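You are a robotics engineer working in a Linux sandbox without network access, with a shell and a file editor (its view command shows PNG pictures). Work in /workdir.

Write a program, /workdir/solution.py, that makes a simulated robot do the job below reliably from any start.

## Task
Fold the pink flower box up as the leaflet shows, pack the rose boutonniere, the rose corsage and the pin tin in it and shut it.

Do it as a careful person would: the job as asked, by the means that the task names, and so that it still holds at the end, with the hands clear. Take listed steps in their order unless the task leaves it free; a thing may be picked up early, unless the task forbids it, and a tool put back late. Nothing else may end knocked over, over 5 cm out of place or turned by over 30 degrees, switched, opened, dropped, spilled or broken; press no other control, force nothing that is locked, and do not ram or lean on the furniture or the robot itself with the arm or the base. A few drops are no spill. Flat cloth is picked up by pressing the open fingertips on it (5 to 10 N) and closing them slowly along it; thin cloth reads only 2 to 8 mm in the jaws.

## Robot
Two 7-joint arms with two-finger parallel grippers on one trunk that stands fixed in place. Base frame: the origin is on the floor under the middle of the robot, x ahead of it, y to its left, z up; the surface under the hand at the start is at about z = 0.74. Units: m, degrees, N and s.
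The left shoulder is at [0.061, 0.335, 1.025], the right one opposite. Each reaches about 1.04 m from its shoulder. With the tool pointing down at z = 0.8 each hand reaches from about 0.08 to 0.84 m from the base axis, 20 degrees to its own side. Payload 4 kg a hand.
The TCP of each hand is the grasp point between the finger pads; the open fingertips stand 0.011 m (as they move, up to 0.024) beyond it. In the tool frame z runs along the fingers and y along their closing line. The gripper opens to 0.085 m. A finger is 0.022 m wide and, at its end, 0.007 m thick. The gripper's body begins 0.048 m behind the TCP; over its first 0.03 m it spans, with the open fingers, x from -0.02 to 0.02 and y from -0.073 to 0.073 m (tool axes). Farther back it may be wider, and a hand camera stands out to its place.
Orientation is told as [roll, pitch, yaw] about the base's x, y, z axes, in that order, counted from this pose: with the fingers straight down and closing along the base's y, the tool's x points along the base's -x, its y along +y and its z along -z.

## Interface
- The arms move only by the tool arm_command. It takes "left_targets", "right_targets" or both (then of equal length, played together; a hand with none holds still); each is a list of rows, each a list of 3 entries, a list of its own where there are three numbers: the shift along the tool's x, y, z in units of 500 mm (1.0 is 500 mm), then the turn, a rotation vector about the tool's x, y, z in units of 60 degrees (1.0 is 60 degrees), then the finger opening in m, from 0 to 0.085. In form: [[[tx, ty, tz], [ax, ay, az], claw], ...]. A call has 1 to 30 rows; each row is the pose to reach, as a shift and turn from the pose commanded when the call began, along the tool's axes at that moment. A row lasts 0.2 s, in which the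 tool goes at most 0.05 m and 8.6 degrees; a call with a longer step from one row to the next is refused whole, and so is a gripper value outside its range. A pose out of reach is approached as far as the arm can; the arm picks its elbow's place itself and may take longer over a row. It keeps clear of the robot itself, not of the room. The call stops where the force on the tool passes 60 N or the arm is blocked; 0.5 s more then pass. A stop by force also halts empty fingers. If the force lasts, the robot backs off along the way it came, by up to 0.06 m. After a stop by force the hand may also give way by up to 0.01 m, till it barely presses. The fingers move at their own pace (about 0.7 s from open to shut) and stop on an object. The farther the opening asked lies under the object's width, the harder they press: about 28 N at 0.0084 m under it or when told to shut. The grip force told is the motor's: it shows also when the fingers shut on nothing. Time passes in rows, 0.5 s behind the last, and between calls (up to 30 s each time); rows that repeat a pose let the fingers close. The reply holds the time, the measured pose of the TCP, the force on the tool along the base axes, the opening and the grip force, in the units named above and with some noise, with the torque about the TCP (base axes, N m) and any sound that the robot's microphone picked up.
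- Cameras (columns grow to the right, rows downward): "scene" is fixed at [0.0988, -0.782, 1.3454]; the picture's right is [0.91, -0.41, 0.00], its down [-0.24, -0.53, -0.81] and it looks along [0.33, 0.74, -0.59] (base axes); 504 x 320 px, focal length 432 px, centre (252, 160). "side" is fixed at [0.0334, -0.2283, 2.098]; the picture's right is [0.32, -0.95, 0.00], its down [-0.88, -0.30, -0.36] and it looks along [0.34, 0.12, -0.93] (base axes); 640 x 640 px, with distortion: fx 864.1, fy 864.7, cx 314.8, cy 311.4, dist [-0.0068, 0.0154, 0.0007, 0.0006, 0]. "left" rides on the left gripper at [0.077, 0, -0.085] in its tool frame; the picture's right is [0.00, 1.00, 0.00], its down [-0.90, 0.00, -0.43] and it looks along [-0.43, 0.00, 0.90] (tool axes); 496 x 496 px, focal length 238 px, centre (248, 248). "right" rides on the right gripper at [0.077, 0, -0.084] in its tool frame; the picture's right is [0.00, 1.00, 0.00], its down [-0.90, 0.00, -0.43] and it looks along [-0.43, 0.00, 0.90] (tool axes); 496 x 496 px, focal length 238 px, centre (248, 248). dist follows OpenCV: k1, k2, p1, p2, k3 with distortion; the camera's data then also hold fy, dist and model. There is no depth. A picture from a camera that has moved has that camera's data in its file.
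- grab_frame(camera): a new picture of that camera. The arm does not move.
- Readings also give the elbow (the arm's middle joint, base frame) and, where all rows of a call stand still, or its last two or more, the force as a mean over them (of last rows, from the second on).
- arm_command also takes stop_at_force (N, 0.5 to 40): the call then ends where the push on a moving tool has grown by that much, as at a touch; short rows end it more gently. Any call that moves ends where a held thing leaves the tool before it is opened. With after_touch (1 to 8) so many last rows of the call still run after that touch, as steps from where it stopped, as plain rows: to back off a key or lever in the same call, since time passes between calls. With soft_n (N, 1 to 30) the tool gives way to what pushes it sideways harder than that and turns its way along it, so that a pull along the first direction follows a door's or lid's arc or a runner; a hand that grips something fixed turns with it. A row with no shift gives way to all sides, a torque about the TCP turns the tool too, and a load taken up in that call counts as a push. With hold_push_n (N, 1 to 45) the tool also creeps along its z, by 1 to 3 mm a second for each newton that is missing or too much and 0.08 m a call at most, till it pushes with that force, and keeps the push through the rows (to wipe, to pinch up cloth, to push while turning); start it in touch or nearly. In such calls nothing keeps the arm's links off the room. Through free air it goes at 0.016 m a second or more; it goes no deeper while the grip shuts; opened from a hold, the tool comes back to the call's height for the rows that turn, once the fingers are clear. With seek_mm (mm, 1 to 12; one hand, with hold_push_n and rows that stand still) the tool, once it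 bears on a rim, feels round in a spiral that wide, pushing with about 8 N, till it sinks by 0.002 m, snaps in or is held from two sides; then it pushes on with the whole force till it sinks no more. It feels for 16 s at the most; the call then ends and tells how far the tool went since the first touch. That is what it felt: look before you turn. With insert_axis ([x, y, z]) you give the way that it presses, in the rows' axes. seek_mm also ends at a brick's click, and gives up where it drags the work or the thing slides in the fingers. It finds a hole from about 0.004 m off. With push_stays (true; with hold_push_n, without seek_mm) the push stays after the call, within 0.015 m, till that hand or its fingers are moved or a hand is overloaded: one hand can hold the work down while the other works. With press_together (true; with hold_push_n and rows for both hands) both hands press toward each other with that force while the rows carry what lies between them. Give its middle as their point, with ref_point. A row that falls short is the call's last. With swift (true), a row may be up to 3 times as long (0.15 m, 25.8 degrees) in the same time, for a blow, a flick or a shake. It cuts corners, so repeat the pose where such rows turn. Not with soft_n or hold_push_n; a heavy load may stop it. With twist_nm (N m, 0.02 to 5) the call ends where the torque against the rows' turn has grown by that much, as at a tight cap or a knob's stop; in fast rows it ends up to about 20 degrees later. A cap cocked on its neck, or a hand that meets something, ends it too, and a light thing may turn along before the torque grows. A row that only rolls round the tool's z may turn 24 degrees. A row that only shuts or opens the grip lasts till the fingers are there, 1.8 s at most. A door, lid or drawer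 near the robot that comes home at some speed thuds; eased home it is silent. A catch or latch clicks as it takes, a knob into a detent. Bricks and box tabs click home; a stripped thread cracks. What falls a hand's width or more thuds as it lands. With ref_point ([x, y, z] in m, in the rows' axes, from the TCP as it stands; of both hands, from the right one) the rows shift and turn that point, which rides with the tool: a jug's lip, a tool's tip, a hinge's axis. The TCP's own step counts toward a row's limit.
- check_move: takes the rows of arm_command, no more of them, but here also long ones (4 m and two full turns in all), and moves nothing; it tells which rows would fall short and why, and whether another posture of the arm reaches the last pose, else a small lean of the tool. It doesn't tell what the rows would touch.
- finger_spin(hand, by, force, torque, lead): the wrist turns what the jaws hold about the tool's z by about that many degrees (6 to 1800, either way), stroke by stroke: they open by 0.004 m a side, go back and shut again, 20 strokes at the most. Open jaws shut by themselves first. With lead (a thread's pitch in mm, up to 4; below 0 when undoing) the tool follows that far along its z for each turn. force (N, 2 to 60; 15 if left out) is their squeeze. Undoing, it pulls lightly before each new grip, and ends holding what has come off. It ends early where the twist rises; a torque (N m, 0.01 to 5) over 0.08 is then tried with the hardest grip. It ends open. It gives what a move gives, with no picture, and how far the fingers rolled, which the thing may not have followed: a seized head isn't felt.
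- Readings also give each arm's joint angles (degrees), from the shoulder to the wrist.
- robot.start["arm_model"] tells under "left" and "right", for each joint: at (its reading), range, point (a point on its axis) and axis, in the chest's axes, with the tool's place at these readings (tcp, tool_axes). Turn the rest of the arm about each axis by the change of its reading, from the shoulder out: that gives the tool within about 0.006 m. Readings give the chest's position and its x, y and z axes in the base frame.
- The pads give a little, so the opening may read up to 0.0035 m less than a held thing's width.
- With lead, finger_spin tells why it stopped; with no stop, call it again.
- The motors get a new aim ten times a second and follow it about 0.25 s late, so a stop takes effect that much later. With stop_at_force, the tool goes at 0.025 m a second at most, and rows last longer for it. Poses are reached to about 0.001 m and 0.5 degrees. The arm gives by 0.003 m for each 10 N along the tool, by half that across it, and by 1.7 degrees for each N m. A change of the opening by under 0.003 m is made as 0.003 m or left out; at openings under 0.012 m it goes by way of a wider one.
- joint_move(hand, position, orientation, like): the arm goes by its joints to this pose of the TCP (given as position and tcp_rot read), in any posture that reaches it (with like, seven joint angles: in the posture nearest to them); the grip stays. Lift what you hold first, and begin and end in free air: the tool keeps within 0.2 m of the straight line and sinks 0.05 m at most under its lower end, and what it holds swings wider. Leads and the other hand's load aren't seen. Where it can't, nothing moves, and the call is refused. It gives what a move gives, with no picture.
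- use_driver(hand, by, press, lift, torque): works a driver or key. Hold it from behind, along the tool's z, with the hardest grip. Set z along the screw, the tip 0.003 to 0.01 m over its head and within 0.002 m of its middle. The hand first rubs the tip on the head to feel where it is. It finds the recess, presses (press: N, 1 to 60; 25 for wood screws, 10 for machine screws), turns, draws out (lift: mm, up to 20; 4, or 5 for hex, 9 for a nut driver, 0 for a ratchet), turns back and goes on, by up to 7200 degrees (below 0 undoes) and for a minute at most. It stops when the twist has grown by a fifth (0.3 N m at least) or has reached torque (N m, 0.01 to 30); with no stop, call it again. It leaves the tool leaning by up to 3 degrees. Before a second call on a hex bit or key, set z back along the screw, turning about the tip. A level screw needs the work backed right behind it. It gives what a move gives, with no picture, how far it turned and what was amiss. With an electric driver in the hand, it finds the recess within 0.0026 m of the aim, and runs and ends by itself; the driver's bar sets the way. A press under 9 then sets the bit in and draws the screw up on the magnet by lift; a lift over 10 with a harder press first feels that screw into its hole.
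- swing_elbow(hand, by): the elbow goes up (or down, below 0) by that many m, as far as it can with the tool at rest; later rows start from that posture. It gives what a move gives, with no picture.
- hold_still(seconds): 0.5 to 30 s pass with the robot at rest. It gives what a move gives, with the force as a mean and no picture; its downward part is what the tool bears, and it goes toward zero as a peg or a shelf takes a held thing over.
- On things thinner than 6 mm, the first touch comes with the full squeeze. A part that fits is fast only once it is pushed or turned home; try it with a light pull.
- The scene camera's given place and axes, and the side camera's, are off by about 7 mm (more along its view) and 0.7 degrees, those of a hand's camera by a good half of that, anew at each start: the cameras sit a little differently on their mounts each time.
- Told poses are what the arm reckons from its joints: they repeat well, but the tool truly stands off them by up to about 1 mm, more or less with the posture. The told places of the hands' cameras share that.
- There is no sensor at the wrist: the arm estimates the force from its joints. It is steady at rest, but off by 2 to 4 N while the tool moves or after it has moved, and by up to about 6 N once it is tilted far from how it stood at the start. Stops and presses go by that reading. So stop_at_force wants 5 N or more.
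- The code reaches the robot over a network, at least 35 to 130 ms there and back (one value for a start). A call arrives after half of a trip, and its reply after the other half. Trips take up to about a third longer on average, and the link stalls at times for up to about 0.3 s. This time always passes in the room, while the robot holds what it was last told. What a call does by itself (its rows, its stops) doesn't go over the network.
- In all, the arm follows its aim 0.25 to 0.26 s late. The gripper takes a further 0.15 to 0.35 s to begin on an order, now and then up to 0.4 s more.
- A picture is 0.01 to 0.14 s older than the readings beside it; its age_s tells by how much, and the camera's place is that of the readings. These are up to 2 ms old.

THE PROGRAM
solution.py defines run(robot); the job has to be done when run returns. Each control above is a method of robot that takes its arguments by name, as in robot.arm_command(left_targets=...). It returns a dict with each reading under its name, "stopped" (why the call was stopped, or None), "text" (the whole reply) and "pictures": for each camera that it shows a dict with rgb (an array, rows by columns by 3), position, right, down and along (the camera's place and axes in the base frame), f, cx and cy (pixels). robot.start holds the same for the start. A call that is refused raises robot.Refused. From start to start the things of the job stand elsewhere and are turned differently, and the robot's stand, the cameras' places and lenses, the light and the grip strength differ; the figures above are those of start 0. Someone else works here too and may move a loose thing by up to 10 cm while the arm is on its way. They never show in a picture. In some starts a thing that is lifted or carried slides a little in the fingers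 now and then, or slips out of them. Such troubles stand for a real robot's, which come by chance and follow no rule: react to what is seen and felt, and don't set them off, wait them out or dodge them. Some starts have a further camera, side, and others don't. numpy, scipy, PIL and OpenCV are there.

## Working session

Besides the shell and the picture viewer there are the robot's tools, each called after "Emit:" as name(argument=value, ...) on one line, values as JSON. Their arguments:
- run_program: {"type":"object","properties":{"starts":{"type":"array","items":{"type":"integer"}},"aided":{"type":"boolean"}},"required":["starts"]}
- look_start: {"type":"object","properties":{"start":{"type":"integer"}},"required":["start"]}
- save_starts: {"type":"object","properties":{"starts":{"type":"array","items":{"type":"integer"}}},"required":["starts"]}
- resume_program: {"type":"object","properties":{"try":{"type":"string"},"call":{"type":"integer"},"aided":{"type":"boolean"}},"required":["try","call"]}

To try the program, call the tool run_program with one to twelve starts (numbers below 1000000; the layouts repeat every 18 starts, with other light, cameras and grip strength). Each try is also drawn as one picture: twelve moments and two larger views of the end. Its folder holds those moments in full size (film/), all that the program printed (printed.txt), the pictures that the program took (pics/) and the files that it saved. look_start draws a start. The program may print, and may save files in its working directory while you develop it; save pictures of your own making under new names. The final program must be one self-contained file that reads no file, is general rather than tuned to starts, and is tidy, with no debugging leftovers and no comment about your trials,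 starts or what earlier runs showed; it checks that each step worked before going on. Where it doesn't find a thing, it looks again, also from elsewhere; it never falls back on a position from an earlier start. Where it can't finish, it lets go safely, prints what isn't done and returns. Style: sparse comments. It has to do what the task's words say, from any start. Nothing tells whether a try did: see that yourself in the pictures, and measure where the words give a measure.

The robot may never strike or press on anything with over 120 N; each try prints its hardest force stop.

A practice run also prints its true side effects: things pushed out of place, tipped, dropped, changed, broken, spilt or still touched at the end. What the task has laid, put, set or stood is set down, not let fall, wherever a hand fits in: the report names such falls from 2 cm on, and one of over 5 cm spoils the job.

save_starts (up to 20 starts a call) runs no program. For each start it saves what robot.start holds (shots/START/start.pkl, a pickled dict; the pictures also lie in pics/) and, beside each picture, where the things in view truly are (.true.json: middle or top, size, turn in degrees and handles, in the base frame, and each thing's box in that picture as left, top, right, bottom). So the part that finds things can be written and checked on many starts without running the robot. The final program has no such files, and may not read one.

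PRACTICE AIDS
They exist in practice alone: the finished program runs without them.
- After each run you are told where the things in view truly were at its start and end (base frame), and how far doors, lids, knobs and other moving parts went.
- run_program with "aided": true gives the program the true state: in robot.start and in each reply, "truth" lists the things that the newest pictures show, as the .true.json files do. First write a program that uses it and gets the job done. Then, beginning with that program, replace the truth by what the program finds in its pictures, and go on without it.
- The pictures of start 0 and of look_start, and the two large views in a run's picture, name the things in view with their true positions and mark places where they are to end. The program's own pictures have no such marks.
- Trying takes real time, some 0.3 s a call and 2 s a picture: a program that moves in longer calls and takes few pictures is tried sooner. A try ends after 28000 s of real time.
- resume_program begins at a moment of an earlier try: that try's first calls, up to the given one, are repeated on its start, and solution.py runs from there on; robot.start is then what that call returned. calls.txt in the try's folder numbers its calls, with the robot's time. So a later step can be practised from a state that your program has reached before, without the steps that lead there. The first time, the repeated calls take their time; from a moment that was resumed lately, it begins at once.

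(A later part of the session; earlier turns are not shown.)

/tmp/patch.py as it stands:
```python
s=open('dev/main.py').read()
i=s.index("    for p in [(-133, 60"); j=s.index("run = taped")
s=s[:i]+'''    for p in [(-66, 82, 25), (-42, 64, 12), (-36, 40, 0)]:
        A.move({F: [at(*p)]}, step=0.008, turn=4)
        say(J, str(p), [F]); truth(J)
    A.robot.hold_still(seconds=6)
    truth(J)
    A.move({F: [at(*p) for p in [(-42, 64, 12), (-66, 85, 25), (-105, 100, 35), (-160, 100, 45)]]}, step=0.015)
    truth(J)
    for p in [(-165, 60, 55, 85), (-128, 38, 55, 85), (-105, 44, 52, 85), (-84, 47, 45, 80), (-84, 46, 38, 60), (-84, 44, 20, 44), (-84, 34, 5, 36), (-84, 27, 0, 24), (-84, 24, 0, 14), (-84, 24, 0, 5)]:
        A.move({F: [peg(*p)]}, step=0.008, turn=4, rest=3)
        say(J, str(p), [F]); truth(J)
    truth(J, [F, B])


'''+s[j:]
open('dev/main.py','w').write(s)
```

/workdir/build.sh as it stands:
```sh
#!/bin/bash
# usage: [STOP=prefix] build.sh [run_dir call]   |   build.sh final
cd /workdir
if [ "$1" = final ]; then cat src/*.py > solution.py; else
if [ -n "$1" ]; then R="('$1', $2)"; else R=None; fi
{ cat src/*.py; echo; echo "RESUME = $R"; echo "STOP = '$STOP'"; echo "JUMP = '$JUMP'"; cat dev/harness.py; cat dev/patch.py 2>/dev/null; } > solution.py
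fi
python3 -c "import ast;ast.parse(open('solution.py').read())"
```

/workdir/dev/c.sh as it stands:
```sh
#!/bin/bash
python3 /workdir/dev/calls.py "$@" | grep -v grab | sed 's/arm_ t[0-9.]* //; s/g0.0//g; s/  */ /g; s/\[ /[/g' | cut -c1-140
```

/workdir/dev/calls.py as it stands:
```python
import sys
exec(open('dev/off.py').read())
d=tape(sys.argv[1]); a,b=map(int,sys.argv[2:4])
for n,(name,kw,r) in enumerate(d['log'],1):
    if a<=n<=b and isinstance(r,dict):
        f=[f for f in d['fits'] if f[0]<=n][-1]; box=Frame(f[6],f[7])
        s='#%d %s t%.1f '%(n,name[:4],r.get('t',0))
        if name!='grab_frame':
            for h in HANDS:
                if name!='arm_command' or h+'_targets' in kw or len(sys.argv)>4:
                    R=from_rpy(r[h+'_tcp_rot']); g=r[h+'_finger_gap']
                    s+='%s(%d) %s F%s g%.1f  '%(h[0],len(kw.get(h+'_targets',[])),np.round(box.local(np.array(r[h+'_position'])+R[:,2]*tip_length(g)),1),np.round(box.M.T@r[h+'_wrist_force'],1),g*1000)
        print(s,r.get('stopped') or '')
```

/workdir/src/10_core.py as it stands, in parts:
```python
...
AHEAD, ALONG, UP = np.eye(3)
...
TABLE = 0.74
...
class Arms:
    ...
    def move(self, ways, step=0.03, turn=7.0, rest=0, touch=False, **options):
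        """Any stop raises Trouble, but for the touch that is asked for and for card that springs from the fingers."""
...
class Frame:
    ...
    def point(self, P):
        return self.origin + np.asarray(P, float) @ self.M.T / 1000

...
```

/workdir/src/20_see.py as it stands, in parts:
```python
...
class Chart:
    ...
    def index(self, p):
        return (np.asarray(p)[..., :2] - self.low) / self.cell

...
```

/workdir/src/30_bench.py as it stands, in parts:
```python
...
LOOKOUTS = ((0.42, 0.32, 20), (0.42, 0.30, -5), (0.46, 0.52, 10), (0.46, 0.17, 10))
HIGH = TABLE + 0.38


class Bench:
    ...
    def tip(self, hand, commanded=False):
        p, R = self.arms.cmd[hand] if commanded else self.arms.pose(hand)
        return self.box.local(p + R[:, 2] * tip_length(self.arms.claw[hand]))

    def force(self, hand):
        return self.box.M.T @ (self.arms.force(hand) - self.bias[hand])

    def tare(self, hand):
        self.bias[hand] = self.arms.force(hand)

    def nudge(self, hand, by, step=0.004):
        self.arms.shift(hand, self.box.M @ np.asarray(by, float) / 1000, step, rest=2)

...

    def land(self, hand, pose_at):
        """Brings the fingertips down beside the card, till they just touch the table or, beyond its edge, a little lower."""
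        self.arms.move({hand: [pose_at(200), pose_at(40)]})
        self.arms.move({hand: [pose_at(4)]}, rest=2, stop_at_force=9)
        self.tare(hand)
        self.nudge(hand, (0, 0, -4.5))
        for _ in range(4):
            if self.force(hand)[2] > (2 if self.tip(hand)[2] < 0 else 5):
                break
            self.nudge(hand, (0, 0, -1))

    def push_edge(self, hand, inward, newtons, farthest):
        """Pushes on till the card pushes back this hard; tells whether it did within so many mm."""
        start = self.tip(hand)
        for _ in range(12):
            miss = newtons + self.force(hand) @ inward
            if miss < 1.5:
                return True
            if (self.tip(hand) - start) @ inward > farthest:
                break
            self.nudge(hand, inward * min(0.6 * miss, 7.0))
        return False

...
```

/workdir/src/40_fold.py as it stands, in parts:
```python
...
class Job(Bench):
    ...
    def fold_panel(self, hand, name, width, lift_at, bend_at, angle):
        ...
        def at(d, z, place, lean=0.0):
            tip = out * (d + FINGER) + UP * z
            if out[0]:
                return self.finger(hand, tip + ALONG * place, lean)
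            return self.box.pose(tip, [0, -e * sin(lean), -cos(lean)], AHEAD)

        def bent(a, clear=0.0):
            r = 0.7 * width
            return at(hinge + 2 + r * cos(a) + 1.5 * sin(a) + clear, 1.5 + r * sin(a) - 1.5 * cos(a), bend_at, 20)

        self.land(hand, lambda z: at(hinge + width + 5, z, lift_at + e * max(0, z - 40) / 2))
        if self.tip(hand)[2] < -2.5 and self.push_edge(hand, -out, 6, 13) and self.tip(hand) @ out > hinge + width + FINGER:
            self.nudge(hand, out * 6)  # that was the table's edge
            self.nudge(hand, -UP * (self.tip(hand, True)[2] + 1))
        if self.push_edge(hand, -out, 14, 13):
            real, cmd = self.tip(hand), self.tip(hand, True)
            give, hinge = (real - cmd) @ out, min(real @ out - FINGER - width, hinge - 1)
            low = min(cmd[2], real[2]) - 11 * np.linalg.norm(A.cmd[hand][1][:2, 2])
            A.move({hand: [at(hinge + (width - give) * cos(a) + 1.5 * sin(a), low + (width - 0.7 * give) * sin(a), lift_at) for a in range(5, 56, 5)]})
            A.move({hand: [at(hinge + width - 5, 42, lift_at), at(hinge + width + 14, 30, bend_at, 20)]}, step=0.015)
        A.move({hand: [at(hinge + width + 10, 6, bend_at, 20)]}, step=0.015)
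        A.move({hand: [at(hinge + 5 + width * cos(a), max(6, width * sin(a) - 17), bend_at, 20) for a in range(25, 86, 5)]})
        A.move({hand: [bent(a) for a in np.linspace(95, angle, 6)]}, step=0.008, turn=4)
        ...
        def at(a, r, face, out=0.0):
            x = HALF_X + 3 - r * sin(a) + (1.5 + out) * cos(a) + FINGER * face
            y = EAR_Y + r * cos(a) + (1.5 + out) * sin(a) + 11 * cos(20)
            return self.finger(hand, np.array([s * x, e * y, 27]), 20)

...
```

```bash
cd /workdir; python3 - <<'E'
p='src/30_bench.py'; s=open(p).read()
old=s[s.index("    def land("):s.index("    def push_edge")]
new='''    def land(self, hand, pose_at, hover=False):
        """Brings the fingertips down beside the card, till they just touch the table or, beyond its edge, a little lower."""
        self.arms.move({hand: [pose_at(200), pose_at(40)]})
        self.arms.move({hand: [pose_at(4)]}, rest=2, stop_at_force=9)
        self.tare(hand)
        self.nudge(hand, (0, 0, HOVER[self.tried] - 4 if hover else -4.5))
        for _ in range(4):
            if hover or self.force(hand)[2] > (2 if self.tip(hand)[2] < 0 else 5):
                break
            self.nudge(hand, (0, 0, -1))

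'''
s=s.replace(old,new)
s=s.replace("HIGH = TABLE + 0.38\n","HIGH = TABLE + 0.38\nHOVER = (1.9, 1.4, 0.9, 0.4)\n")
open(p,'w').write(s)
p='src/40_fold.py'; s=open(p).read()
old=s[s.index("        self.land(hand, lambda z: at(hinge + width + 5"):s.index("        if self.push_edge(hand, -out, 14, 13)")]
new='''        # Where the card ends just short of the table's edge, the fingertips must not catch on that edge.
        brink = -0.003 < self.box.point(out * (hinge + width) + ALONG * lift_at)[0] - self.ground.edge < 0.015
        self.land(hand, lambda z: at(hinge + width + 5, z, lift_at + e * max(0, z - 40) / 2), hover=brink)
'''
s=s.replace(old,new)
open(p,'w').write(s)
E
STOP="folding a side" ./build.sh 073_start204 52
```

```text
(no output)
```

Emit:
resume_program(try="073_start204", call=52, aided=false)

```text
start 204: the program ran to its end; ended at 341 s after 129 calls; force stops 0; side effects: wedding box is still touched; picture: runs/074_start204/film.png
truly, at the start (base frame, m): pink flower box middle [0.377, -0.125, 0.741], turned 19.0 degrees; rose boutonniere middle [0.381, -0.398, 0.753], turned -16.0 degrees; pink flower box inside top [0.377, -0.123, 0.743], turned 19.0 degrees; rose corsage middle [0.657, 0.313, 0.755], turned 104.0 degrees; pin tin middle [0.47, -0.344, 0.75], turned 8.0 degrees; pink flower box back wall middle [0.342, -0.02, 0.741], turned to -0.0 degrees (shut 90.0, open 0.0); pink flower box inner wall middle [0.433, -0.29, 0.741], turned to -0.0 degrees (shut 90.0, open 0.0); pink flower box right back ear middle [0.452, 0.014, 0.741], turned to 0.0 degrees (shut 90.0, open 0.0); pink flower box wall top middle [0.423, -0.26, 0.741], turned to -0.0 degrees (shut 90.0, open 0.0); pink flower box lid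 middle [0.308, 0.08, 0.741], turned to -0.0 degrees (shut 90.0, open 0.0); pink flower box right lid wing middle [0.406, 0.117, 0.741], turned to 0.0 degrees (shut 90.0, open 0.0); pink flower box front wall middle [0.412, -0.23, 0.741], turned to -0.0 degrees (shut 90.0, open 0.0); pink flower box right front ear middle [0.521, -0.19, 0.741], turned to -0.0 degrees (shut 90.0, open 0.0); pink flower box right side middle [0.487, -0.088, 0.741], turned to -0.0 degrees (shut 90.0, open 0.0); pink flower box left back ear middle [0.233, -0.059, 0.741], turned to 0.0 degrees (shut 90.0, open 0.0); pink flower box left lid wing middle [0.208, 0.05, 0.741], turned to 0.0 degrees (shut 90.0, open 0.0)
truly, at the end (base frame, m): pink flower box middle [0.384, -0.02, 0.741], turned 3.0 degrees; rose boutonniere middle [0.381, -0.398, 0.753], turned -16.0 degrees; pink flower box inside top [0.384, -0.018, 0.743], turned 3.0 degrees; rose corsage middle [0.657, 0.313, 0.755], turned 104.0 degrees; pin tin middle [0.47, -0.344, 0.75], turned 8.0 degrees; pink flower box back wall middle [0.379, 0.091, 0.742], turned to 0.2 degrees (shut 90.0, open 0.0); pink flower box left side middle [0.269, -0.025, 0.742], turned to 0.3 degrees (shut 90.0, open 0.0); pink flower box right side middle [0.5, -0.014, 0.742], turned to 0.2 degrees (shut 90.0, open 0.0); pink flower box front wall middle [0.39, -0.13, 0.742], turned to 0.4 degrees (shut 90.0, open 0.0); pink flower box left back ear middle [0.264, 0.082, 0.742], turned to 0.1 degrees (shut 90.0, open 0.0); pink flower box right back ear middle [0.495, 0.093, 0.742], turned to 0.1 degrees (shut 90.0, open 0.0); pink flower box wall top middle [0.391, -0.163, 0.742], turned to 0.0 degrees (shut 90.0, open 0.0); pink flower box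 left front ear middle [0.274, -0.133, 0.742], turned to 0.2 degrees (shut 90.0, open 0.0); pink flower box right front ear middle [0.505, -0.122, 0.742], turned to 0.7 degrees (shut 90.0, open 0.0); pink flower box inner wall middle [0.393, -0.195, 0.742], turned to -0.0 degrees (shut 90.0, open 0.0); pink flower box lid middle [0.374, 0.196, 0.742], turned to -0.2 degrees (shut 90.0, open 0.0)
truly, parts that move: pink flower box back wall turns from 90 (shut) to 0 (open) degrees: -0 at the start, -0 to 0.2 on the way, 0.2 at the end; pink flower box inner wall turns from 90 (shut) to 0 (open) degrees: -0 at the start, -0 to -0 on the way, -0 at the end; pink flower box right back ear turns from 90 (shut) to 0 (open) degrees: 0 at the start, 0 to 0.1 on the way, 0.1 at the end; pink flower box wall top turns from 90 (shut) to 0 (open) degrees: -0 at the start, -0 to 0.1 on the way, 0 at the end; pink flower box lid turns from 90 (shut) to 0 (open) degrees: -0 at the start, -0.2 to 0.1 on the way, -0.2 at the end; pink flower box right lid wing turns from 90 (shut) to 0 (open) degrees: 0 at the start, 0 to 0 on the way, 0 at the end; pink flower box front wall turns from 90 (shut) to 0 (open) degrees: -0 at the start, -0 to 0.4 on the way, 0.4 at the end; pink flower box right front ear turns from 90 (shut) to 0 (open) degrees: -0 at the start, -0.1 to 0.9 on the way, 0.7 at the end
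#68 Trouble in folding a side up: the card hasn't stayed as it was folded
#103 Trouble in folding a side up: the card hasn't stayed as it was folded
#140 Trouble in folding a side up: the card hasn't stayed as it was folded
#181 Trouble in folding a side up: the card hasn't stayed as it was folded
```

```bash
cd /workdir; r=$(ls runs | tail -1); cut -c1-120 runs/$r/log.txt; dev/c.sh $r 54 60
```

```text
  #52 fit1 1.00 [ 0.393 -0.027] 92.5 | T 
  #65 out 6011/6214 | T 
  #68 out 1769/2331 | T 
Trouble in folding a side up: the card hasn't stayed as it was folded
  #77 fit2 0.97 [ 0.389 -0.023] 92.4 | T 
  #82 fit2 1.00 [ 0.388 -0.024] 92.6 | T 
  #87 fit1 1.00 [ 0.389 -0.024] 92.4 | T 
  #100 out 5833/6078 | T 
  #103 out 1750/2311 | T 
Trouble in folding a side up: the card hasn't stayed as it was folded
  #112 fit2 0.97 [ 0.386 -0.021] 92.3 | T 
  #117 fit2 1.00 [ 0.386 -0.022] 92.4 | T 
  #123 fit1 1.00 [ 0.386 -0.022] 92.3 | T 
  #137 out 5882/6106 | T 
  #140 out 1809/2336 | T 
Trouble in folding a side up: the card hasn't stayed as it was folded
  #149 fit2 0.97 [ 0.383 -0.019] 92.2 | T 
  #154 fit2 1.00 [ 0.383 -0.019] 92.4 | T 
  #159 fit1 1.00 [ 0.384 -0.019] 92.2 | T 
  #178 out 5747/6123 | T 
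  #181 out 1646/2297 | T 
Trouble in folding a side up: the card hasn't stayed as it was folded
#54 r(4) [-157.4 0.1 4.8] F[0.8 -0.9 0.1] 
#55 r(3) [-157.6 0.6 2.4] F[0.5 -0.4 -0.3] 
#56 r(4) [-150.3 0.4 2.1] F[0. 0.4 1.4] 
#57 r(4) [-143.2 0.6 2.5] F[-0.7 1.3 1.7] 
#58 r(4) [-161.9 -44.5 4.7] F[1.4 2.3 -1.6] 
#59 r(13) [-103.8 -45.4 41.1] F[0.1 0.7 0.4] 
#60 r(12) [-56. -45.1 11.9] F[-1.9 0.6 0. ] 
```

```bash
cd /workdir && ls && wc -l src/*.py && diff -r old/src_h src; cat build.sh
```

```text
build.sh
dev
old
pics
runs
shots
solution.py
src
start0
  312 src/10_core.py
  257 src/20_see.py
   63 src/25_plan.py
  203 src/30_bench.py
  458 src/40_fold.py
 1293 total
diff -r old/src_h/30_bench.py src/30_bench.py
5a6
> HOVER = (1.9, 1.4, 0.9, 0.4)
79c80
<     def land(self, hand, pose_at):
---
>     def land(self, hand, pose_at, hover=False):
84c85
<         self.nudge(hand, (0, 0, -4.5))
---
>         self.nudge(hand, (0, 0, HOVER[self.tried] - 4 if hover else -4.5))
86c87
<             if self.force(hand)[2] > (2 if self.tip(hand)[2] < 0 else 5):
---
>             if hover or self.force(hand)[2] > (2 if self.tip(hand)[2] < 0 else 5):
diff -r old/src_h/40_fold.py src/40_fold.py
107,110c107,109
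<         self.land(hand, lambda z: at(hinge + width + 5, z, lift_at + e * max(0, z - 40) / 2))
<         if self.tip(hand)[2] < -2.5 and self.push_edge(hand, -out, 6, 13) and self.tip(hand) @ out > hinge + width + FINGER:
<             self.nudge(hand, out * 6)  # that was the table's edge
<             self.nudge(hand, -UP * (self.tip(hand, True)[2] + 1))
---
>         # Where the card ends just short of the table's edge, the fingertips must not catch on that edge.
>         brink = -0.003 < self.box.point(out * (hinge + width) + ALONG * lift_at)[0] - self.ground.edge < 0.015
>         self.land(hand, lambda z: at(hinge + width + 5, z, lift_at + e * max(0, z - 40) / 2), hover=brink)
#!/bin/bash
# usage: [STOP=prefix] build.sh [run_dir call]   |   build.sh final
cd /workdir
if [ "$1" = final ]; then cat src/*.py > solution.py; else
if [ -n "$1" ]; then R="('$1', $2)"; else R=None; fi
{ cat src/*.py; echo; echo "RESUME = $R"; echo "STOP = '$STOP'"; echo "JUMP = '$JUMP'"; cat dev/harness.py; cat dev/patch.py 2>/dev/null; } > solution.py
fi
python3 -c "import ast;ast.parse(open('solution.py').read())"
```

```bash
cd /workdir && cat src/10_core.py src/30_bench.py
```

```text
"""Folds the pink mailer box as its leaflet shows, packs the flowers and the pin tin, and shuts it."""
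import math
import re
from collections import namedtuple
from contextlib import suppress
from functools import partial

import cv2
import numpy as np
from scipy.optimize import least_squares
from scipy.spatial.transform import Rotation as Rot

HANDS = ("left", "right")
DOWN = np.diag([-1.0, 1.0, -1.0])
AHEAD, ALONG, UP = np.eye(3)
OPEN = 0.085
TABLE = 0.74
FOLDED, STRETCHED = 0.268, 0.715  # the usable distances from shoulder to wrist
WRIST = 0.31  # from wrist to TCP

# The blank's measures and the fingertip's thickness, in mm.
CARD = 3.0
HALF_X, HALF_Y = 86.5, 81.6
WALL, WING, FLAP = 58.4, 51.0, 49.0
EAR_Y, LID_Y, FLAP_Y, WING_X = 78.3, 139.8, 292.7, 82.1
FINGER = 7.0

# How a thing looks from above: pink or pale, at which height, its area and its spread, and the least area of leaves round it.
Look = namedtuple("Look", "pink height area spread leaves")
# An item's looks (as it is laid out, and tumbled), how the jaws take it (turn: from across it) and its row in the tray; in mm.
# Jaws asked to shut a millimetre under its width would crush the boutonniere's hard stem, so they feel their way in.
Item = namedtuple("Item", "name looks round from_tail turn width approach closings grip_at row")
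ITEMS = (Item("rose boutonniere", (Look(False, 9, (600, 1900), (3.5, 9.8), 0), Look(False, 9, (250, 900), (3, 9.8), 0)),
              False, 20, 0, 11.5, 36, np.r_[16:12:-0.6, 11.8:8:-0.3], 1, 2),
         Item("rose corsage", (Look(True, 20, (800, 2500), (5, 12), 0), Look(False, 26, (900, 2200), (8, 13), 200)),
              False, 0, 90, 50.6, 72, (43.5,), 10.5, -38),
         Item("pin tin", (Look(False, 12, (1500, 3600), (11, 15), 0),),
              True, 0, 90, 50, 72, (44,), 5, 48))
STANDING = 56  # a boutonniere that looks shorter stands on its head


class Trouble(Exception):
    pass


class OutOfReach(Trouble):
    pass


def sin(deg):
    return math.sin(math.radians(deg))


def cos(deg):
    return math.cos(math.radians(deg))


def wrap(deg):
    return (deg + 180) % 360 - 180


def bearing(v):
    return math.degrees(math.atan2(v[1], v[0]))


def unit(v):
    v = np.asarray(v, float)
    return v / np.linalg.norm(v)


def rot(axis, deg):
    return Rot.from_rotvec(unit(axis) * math.radians(deg)).as_matrix()


def from_rpy(rpy):
    return Rot.from_euler("xyz", rpy, degrees=True).as_matrix() @ DOWN


def to_rpy(R):
    return Rot.from_matrix(R @ DOWN).as_euler("xyz", degrees=True)


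def aim(along, camera):
    """Tool axes with the fingers pointing along one direction and the camera standing out toward another."""
    z = unit(along)
    x = unit(camera - z * (z @ camera))
    return np.column_stack([x, np.cross(z, x), z])


def tip_length(gap):
    """How far the fingertips stand beyond the TCP."""
    return math.sqrt(0.05715 ** 2 - (gap / 2 - 0.0052) ** 2) - 0.0328


def clearance(p, R, gap, points):
    """How far a gripper that is open by so many mm, and its camera, keep from these points, in mm."""
    x, y, z = ((points - p) @ R * 1000).T
    h = tip_length(gap / 1000) * 1000 - z
    wide = np.interp(h, (0, 30, 45, 58, 88), np.maximum(gap / 2 + np.array([FINGER, 14, 32, 35, 33]), (0, 0, 0, 0, 62)))
    thick = np.interp(h, (0, 40, 45, 75, 85), (11, 13, 20, 20, 45))
    return min(np.max([abs(y) - wide, abs(x) - thick, -h], 0).min(), np.max([abs(y) - 25, abs(x - 70) - 30, 80 - h], 0).min())


def other(hand):
    return HANDS[hand == "left"]


class Chain:
    """An arm's kinematics, from the model that the robot tells."""

    def __init__(self, start, hand):
        model = start["arm_model"][hand]
        C, c = np.array(start["chest axes"]).T, np.array(start["chest position"])
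        self.at = np.array(model["at"], float)
        self.limit = np.array(model["range"], float)
        self.point = np.array(model["point"]) @ C.T + c
        self.axis = np.array([unit(C @ a) for a in model["axis"]])
        self.tcp = C @ np.array(model["tcp"]) + c
        self.R = from_rpy(start[hand + "_tcp_rot"])
        self.side = 1 if hand == "left" else -1
        self.shoulder = self.point[1]

    def forward(self, q):
        turns = Rot.from_rotvec(self.axis * np.radians(q - self.at)[:, None]).as_matrix()
        R, t = np.eye(3), np.zeros(3)
        points, axes = np.empty((7, 3)), np.empty((7, 3))
        for i in range(7):
            points[i], axes[i] = R @ self.point[i] + t, R @ self.axis[i]
            t = t + R @ (self.point[i] - turns[i] @ self.point[i])
            R = R @ turns[i]
        return R @ self.tcp + t, R @ self.R, points, axes

    def solve(self, p, R, seed, swivel=0.0):
        q = np.array(seed, float)
        for _ in range(60):
            fp, fR, points, axes = self.forward(q)
            e = np.r_[p - fp, 0.3 * Rot.from_matrix(R @ fR.T).as_rotvec()]
            J = np.vstack([np.cross(axes, fp - points).T, 0.3 * axes.T])
            inverse = J.T @ np.linalg.inv(J @ J.T + 1e-4 * np.eye(6))
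            d = inverse @ e + (np.eye(7) - inverse @ J)[:, 2] * math.radians(swivel - q[2]) * 0.5
            if np.linalg.norm(e) < 3e-4 and np.abs(d).max() < 3e-3:
                break
            q += np.degrees(d * min(1, 0.5 / np.abs(d).max()))
        return q, float(np.linalg.norm(e))

    def wrist(self, p, R):
        return p - WRIST * R[:, 2] - self.shoulder

    def strain(self, p, R):
        """How far a pose lies beyond the arm's reach, or (below 0) too near its shoulder."""
        extent = np.linalg.norm(self.wrist(p, R))
        return extent - np.clip(extent, FOLDED, STRETCHED)

    def roll(self, p, R):
        """How far the camera is turned from pointing away from the shoulder; the last joint ends near 180."""
        return wrap(bearing(R[:, 0]) - bearing(self.wrist(p, R)))

    def within(self, p, R):
        """The nearest place at the same height that is in reach."""
        for _ in range(3):
            p = p - self.strain(p, R) * unit(self.wrist(p, R) * (1, 1, 0))
        return p

    def posture(self, p, R):
        """Elbow-up joint angles for a pose, or None."""
        for swivel in (0, -25, 25):
            for roll in (90, -90):
                q, e = self.solve(p, R, [-self.side * bearing(self.wrist(p, R)), 25, swivel, 85, 0, 70, roll], swivel)
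                q = wrap(q)
                if e < 2e-3 and np.all(q > self.limit[:, 0] + 3) and np.all(q < self.limit[:, 1] - 3):
                    return q
        return None


class Arms:
    """Moves both hands through poses (position, axes, opening) given in the base frame."""

    def __init__(self, robot):
        self.robot = robot
        self.last = robot.start
        self.chain = {h: Chain(robot.start, h) for h in HANDS}
        self.cmd = {h: self.pose(h) for h in HANDS}
        self.claw = {h: min(OPEN, self.gap(h)) for h in HANDS}
        self.clicks = 0
        self.carrier = None

    def pose(self, hand):
        return np.array(self.last[hand + "_position"], float), from_rpy(self.last[hand + "_tcp_rot"])

    def gap(self, hand):
        return self.last[hand + "_finger_gap"]

    def squeeze(self, hand):
        return np.mean([self.robot.hold_still(seconds=0.5)[hand + "_grasp_force"] for _ in range(4)])

    def carries(self):
        return self.carrier and self.squeeze(self.carrier) > 0.4

    def force(self, hand):
        return np.array(self.last[hand + "_wrist_force"], float)

    def joints(self, hand):
        return np.array(self.last[hand + "_joint angles"], float)

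    def twisted(self, hand):
        """Whether the wrist has flipped over or a joint is near its end."""
        q, (low, high) = self.joints(hand), self.chain[hand].limit.T
        return q[5] < 0 or np.minimum(q - low, high - q).min() < 3

    def _steps(self, hand, way, step, turn):
        (p, R), claw, poses = self.cmd[hand], self.claw[hand], []
        for q, S, c in way:
            spin = Rot.from_matrix(R.T @ S).as_rotvec()
            n = max(1, math.ceil(max(np.linalg.norm(q - p) / step, math.degrees(np.linalg.norm(spin)) / turn) - 1e-6))
            poses += [(p + (q - p) * k, R @ Rot.from_rotvec(spin * k).as_matrix(), claw + (c - claw) * k)
                      for k in np.arange(1, n + 1) / n]
            p, R, claw = q, S, c
        return poses

    def _rows(self, hand, poses):
        p, R = self.cmd[hand]
        return [[(R.T @ (q - p) / 0.5).tolist(), (Rot.from_matrix(R.T @ S).as_rotvec() / math.radians(60)).tolist(),
                 float(np.clip(c, 0, OPEN))] for q, S, c in poses]

    def move(self, ways, step=0.03, turn=7.0, rest=0, touch=False, **options):
        """Any stop raises Trouble, but for the touch that is asked for and for card that springs from the fingers."""
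        paths = {h: self._steps(h, way, step, turn) for h, way in ways.items()}
        n = max(map(len, paths.values())) + rest
        for path in paths.values():
            path += [path[-1]] * (n - len(path))
        done = 0
        while done < n:
            end = done + (n - done) // math.ceil((n - done) / 30)
            self.last = self.robot.arm_command(**{h + "_targets": self._rows(h, path[done:end]) for h, path in paths.items()}, **options)
            self.clicks += self.last["text"].count("click")
            for h, path in paths.items():
                q, S, self.claw[h] = path[end - 1]
                self.cmd[h] = q, S
            stop = self.last["stopped"]
            if not stop and "out of reach" in self.last["text"]:
                self.cmd.update({h: self.pose(h) for h in paths})
                raise OutOfReach("a place is out of reach")
            if stop:
                aims, self.cmd = self.cmd, {h: self.pose(h) for h in HANDS}
                if touch and "force on the tool changed" in stop:
                    return
                if "held thing" not in stop or self.carrier and not self.carries():
                    raise Trouble(stop)
                # A stop slackens both hands, so the one that presses the card down has to be aimed anew.
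                paths = {h: paths.get(h) or [(*aims[h], self.claw[h])] * n for h in HANDS}
                end = min(done + int(re.search(r"row (\d+)", stop)[1]), n - 1)
            done = end

    def travel(self, hand, p, R):
        """Goes round the shoulder to a pose, rolling the wrist the way that its range allows."""
        chain, ends, tilts = self.chain[hand], [], []
        for q, S in (self.cmd[hand], (p, R)):
            wrist = chain.wrist(q, S)
            ends.append([np.linalg.norm(wrist[:2]), bearing(wrist), q[2], chain.roll(q, S)])
            tilts.append(rot(UP, -bearing(S[:, 0])) @ S)
        change, tilt = np.subtract(ends[1], ends[0]), Rot.from_matrix(tilts[0].T @ tilts[1]).as_rotvec()
        rows = max(np.linalg.norm(p - self.cmd[hand][0]) / 0.035, abs(change[1] + change[3]) / 7, 1)
        way = []
        for k in np.linspace(0, 1, math.ceil(rows) + 1)[1:]:
            radius, side, z, roll = ends[0] + change * k
            S = rot(UP, side + roll) @ tilts[0] @ Rot.from_rotvec(tilt * k).as_matrix()
            x, y, _ = chain.shoulder + radius * np.array([cos(side), sin(side), 0]) + WRIST * S[:, 2]
            way.append((np.array([x, y, z]), S, self.claw[hand]))
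        self.move({hand: way}, step=0.045, turn=8.4, rest=1)

    def lift(self, hand, z):
        p, R = self.cmd[hand]
        self.move({hand: [(self.chain[hand].within(np.array([p[0], p[1], z]), R), R, self.claw[hand])]})

    def shift(self, hand, by, step=0.03, rest=0):
        p, R = self.cmd[hand]
        self.move({hand: [(p + by, R, self.claw[hand])]}, step, rest=rest)

    def grip(self, hand, gap):
        self.claw[hand] = gap
        self.move({hand: [(*self.cmd[hand], gap)]}, rest=5)

    def swing(self, hand, p, R):
        """Goes to a pose in free air by the joints, into an elbow-up posture."""
        like = self.chain[hand].posture(p, R)
        if like is None:
            raise OutOfReach("a place is out of reach")
        self.last = self.robot.joint_move(hand=hand, position=p.tolist(), orientation=to_rpy(R).tolist(), like=like.tolist())
        self.cmd[hand] = self.pose(hand) if self.last["stopped"] else (p, R)


class Frame:
    """The box's axes, in mm: origin under the middle of its floor, Y toward the lid, X across, away from the robot."""

    def __init__(self, origin, heading):
        self.origin = np.array(origin, float)
        self.heading = wrap(heading)
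        Y = np.array([cos(heading), sin(heading), 0.0])
        self.M = np.column_stack([np.cross(Y, UP) * np.sign(Y[1]), Y, UP])

    def point(self, P):
        return self.origin + np.asarray(P, float) @ self.M.T / 1000

    def local(self, p):
        return (np.asarray(p, float) - self.origin) @ self.M * 1000

    def pose(self, tip, along, camera, gap=0.0):
        R = aim(self.M @ along, self.M @ camera)
        return self.point(tip) - R[:, 2] * tip_length(gap), R, gap

    def toward(self, goal, slide, turn):
        return Frame(self.origin + (goal.origin - self.origin) * slide, self.heading + wrap(goal.heading - self.heading) * turn)


# Places high over the table to look from: x, y to either side of the box, and the tilt outward.
LOOKOUTS = ((0.42, 0.32, 20), (0.42, 0.30, -5), (0.46, 0.52, 10), (0.46, 0.17, 10))
HIGH = TABLE + 0.38
HOVER = (1.9, 1.4, 0.9, 0.4)


class Bench:
    """Both hands and their cameras at the box. One hand comes from the box's front, the other from its lid."""

    def __init__(self, robot):
        self.arms = Arms(robot)
        self.mounts = {h: np.zeros(6) for h in HANDS}
        self.bias = {h: np.zeros(3) for h in HANDS}
        self.box = self.ground = self.holding = self.coming = None
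        self.angles = {}
        self.packed = np.zeros(FLOOR.shape[:2], np.uint8)
        self.tilted, self.tried = 0.0, 0

    @property
    def front(self):
        return "right" if self.box.heading > 0 else "left"

    @property
    def back(self):
        return other(self.front)

    def end(self, hand):
        return -1 if hand == self.front else 1

    def finger(self, hand, tip, lean=0.0, box=None):
        """Shut jaws, across the box, leaning toward the hand's own end as nearly by this much as the arm allows."""
        e, chain, poses = self.end(hand), self.arms.chain[hand], []
        for a in [lean] + sorted(range(-8, 40), key=lambda a: abs(a - lean)):
            corner = UP * 11 * (abs(sin(a)) - sin(lean))
            poses.append((box or self.box).pose(tip + corner, [0, -e * sin(a), -cos(a)], [0, e * cos(a), -sin(a)]))
            if not chain.strain(*poses[-1][:2]):
                break
        return min(poses, key=lambda pose: abs(chain.strain(*pose[:2])))

    def lead(self, hand, y, z, lean):
        """The same on the box's middle line, placed by the fingertips' leading edge."""
        return self.finger(hand, np.array([0, y + 11 * self.end(hand) * cos(lean), z - 11 * sin(lean)]), lean)

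    def lengthwise(self, y, z, lean=0.0, gap=0.0):
        """The front hand with its jaws closing along the box, placed by the leading finger's outer corner."""
        u = np.array([0, cos(lean), sin(lean)])
        return self.box.pose(np.array([0, y, z]) - u * (gap / 2 + FINGER), [0, sin(lean), -cos(lean)], AHEAD, gap / 1000)

    def astride(self, y, z, lean, gap):
        """The same, placed by the trailing finger's inner corner."""
        return self.lengthwise(y + (gap + FINGER) * cos(lean), z + (gap + FINGER) * sin(lean), lean, gap)

    def tip(self, hand, commanded=False):
        p, R = self.arms.cmd[hand] if commanded else self.arms.pose(hand)
        return self.box.local(p + R[:, 2] * tip_length(self.arms.claw[hand]))

    def force(self, hand):
        return self.box.M.T @ (self.arms.force(hand) - self.bias[hand])

    def tare(self, hand):
        self.bias[hand] = self.arms.force(hand)

    def nudge(self, hand, by, step=0.004):
        self.arms.shift(hand, self.box.M @ np.asarray(by, float) / 1000, step, rest=2)

    def bear(self, hand, want):
        for _ in range(4):
            miss = self.force(hand) - want
            if np.abs(miss).max() < 2.5:
                break
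            self.nudge(hand, np.clip(miss * [0.7, 0.7, 0.5], -8, 8))

    def rise(self, hand, z):
        height = self.tip(hand, True)[2]
        if height < z:
            self.arms.lift(hand, self.arms.cmd[hand][0][2] + (z - height) / 1000)

    def land(self, hand, pose_at, hover=False):
        """Brings the fingertips down beside the card, till they just touch the table or, beyond its edge, a little lower."""
        self.arms.move({hand: [pose_at(200), pose_at(40)]})
        self.arms.move({hand: [pose_at(4)]}, rest=2, stop_at_force=9)
        self.tare(hand)
        self.nudge(hand, (0, 0, HOVER[self.tried] - 4 if hover else -4.5))
        for _ in range(4):
            if hover or self.force(hand)[2] > (2 if self.tip(hand)[2] < 0 else 5):
                break
            self.nudge(hand, (0, 0, -1))

    def push_edge(self, hand, inward, newtons, farthest):
        """Pushes on till the card pushes back this hard; tells whether it did within so many mm."""
        start = self.tip(hand)
        for _ in range(12):
            miss = newtons + self.force(hand) @ inward
            if miss < 1.5:
                return True
            if (self.tip(hand) - start) @ inward > farthest:
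                break
            self.nudge(hand, inward * min(0.6 * miss, 7.0))
        return False

    def ready(self, hand):
        """Lifts a hand off the box, to where its camera looks along it."""
        if self.holding and self.holding[0] == hand:
            self.holding = None
        self.rise(hand, 90)
        self.rise(hand, 200)
        p, R, _ = self.finger(hand, (0, -130, 200) if hand == self.front else (0, 300, 230), 20)
        self.arms.travel(hand, p, R)
        if self.arms.claw[hand] and hand != self.arms.carrier:
            self.arms.grip(hand, 0)

    def hands_off(self):
        if self.holding:
            self.ready(self.holding[0])

    def hold(self, hand, y, want):
        """Presses the card down on its middle line with this force."""
        if self.holding != (hand, y):
            self.hands_off()
            self.ready(other(hand))
            self.arms.travel(hand, *self.finger(hand, (0, y, 200), 20)[:2])
            self.arms.move({hand: [self.finger(hand, (0, y, 90), 20)]}, rest=1)
            self.locate(self.look_both())
            self.arms.move({hand: [self.finger(hand, (0, y, 70), 20), self.finger(hand, (0, y, 12), 20)]}, rest=2, stop_at_force=9)
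            self.tare(hand)
            self.nudge(hand, (0, 0, -9))
            self.holding = hand, y
            self.bear(hand, want)
            self.locate([self.look(other(hand))])
            if np.linalg.norm(self.tip(hand)[:2] - (0, y)) > 10:
                raise Trouble("the box has moved")
        self.bear(hand, want)

    def withdraw(self):
        """Backs both hands off along their fingers and lifts them well over the box."""
        self.holding = None
        for hand in HANDS:
            p, R = self.arms.cmd[hand]
            if p[2] < TABLE + 0.24:
                with suppress(OutOfReach):
                    self.arms.move({hand: [(self.arms.chain[hand].within(p - 0.07 * R[:, 2], R), R, self.arms.claw[hand])]})
                with suppress(OutOfReach):
                    self.arms.lift(hand, max(TABLE + 0.26, self.arms.cmd[hand][0][2]))

    def look(self, hand):
        return View(self.arms.robot.grab_frame(camera=hand)["pictures"][hand], hand, self.mounts)

    def look_both(self):
        return [self.look(hand) for hand in HANDS]

    def survey(self, lookout=LOOKOUTS[0], go=None):
        x, y, tilt = lookout
        A, middle = self.arms, np.clip(self.box.origin[1], -0.08, 0.08) if self.box else 0
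        for hand in sorted(HANDS, key=lambda h: A.cmd[h][0][1] * A.chain[h].side):
            pose = np.array([x, middle + y * A.chain[hand].side, HIGH]), aim([sin(tilt), 0, -cos(tilt)], AHEAD)
            (go or A.travel)(hand, *pose)
            if abs(A.joints(hand)[2]) > 35:  # the upper arm winds up where it stands upright
                A.swing(hand, *pose)
            if A.claw[hand] and hand != self.arms.carrier:
                A.grip(hand, 0)
        return self.look_both()

    def fit(self, views, box, angles):
        """Only the creases of a tray that isn't locked yet may have changed for good."""
        locked = angles.get("front") == 90
        loose = [name for name in angles if not locked and (name in ("front", "inner") or name[0] == "side")]
        sprung = [name for name in angles if name in ("back", "lid", "flap") or name[0] == "wing"]
        box, fitted, found = fit_box(views, box, angles, loose + sprung)
        return box, {**angles, **{name: fitted[name] for name in loose}}, found

    def locate(self, views):
        """Brings the box's place up to date; a single picture counts only where it shows a clear shift."""
        box, angles, found = self.fit(views, self.box, self.angles)
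        if found < 0.5:
            raise Trouble("the box isn't seen where it should be")
        if len(views) > 1 or np.linalg.norm(box.origin - self.box.origin) > 0.005:
            self.box, self.angles = box, angles

    def confirm(self, hand, folded, slack):
        """Looks whether the creases have stayed at these angles rather than the slack ones."""
        angles = {**self.angles, **folded}
        self.rise(hand, 90)
        self.rise(hand, 200)
        counts = self.look(hand).shows_out(self.box, angles, slack)
        self.ready(hand)
        card, seen = counts + self.look(hand).shows_out(self.box, angles, slack)
        if card >= 0.4 * seen:
            raise Trouble("the card hasn't stayed as it was folded")
        self.angles = angles

    def find_box(self):
        """Looks for the box all over the table, as it was last seen or as the work in hand would leave it."""
        near, headings = (self.box.origin, self.box.heading + np.arange(-36, 37, 6)) if self.box else ((0.5, 0, TABLE), range(0, 360, 6))
        for lookout in LOOKOUTS:
            views = self.survey(lookout)
            states = [self.angles] + ([{**self.angles, **self.coming}] if self.coming else [])
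            box, angles, found = max((self.fit(views, search_box(views, near, a, headings), a) for a in states), key=lambda fit: fit[2])
            if found > 0.5:
                self.box, self.angles = box, angles
                return views
        raise Trouble("the box isn't to be seen")
```

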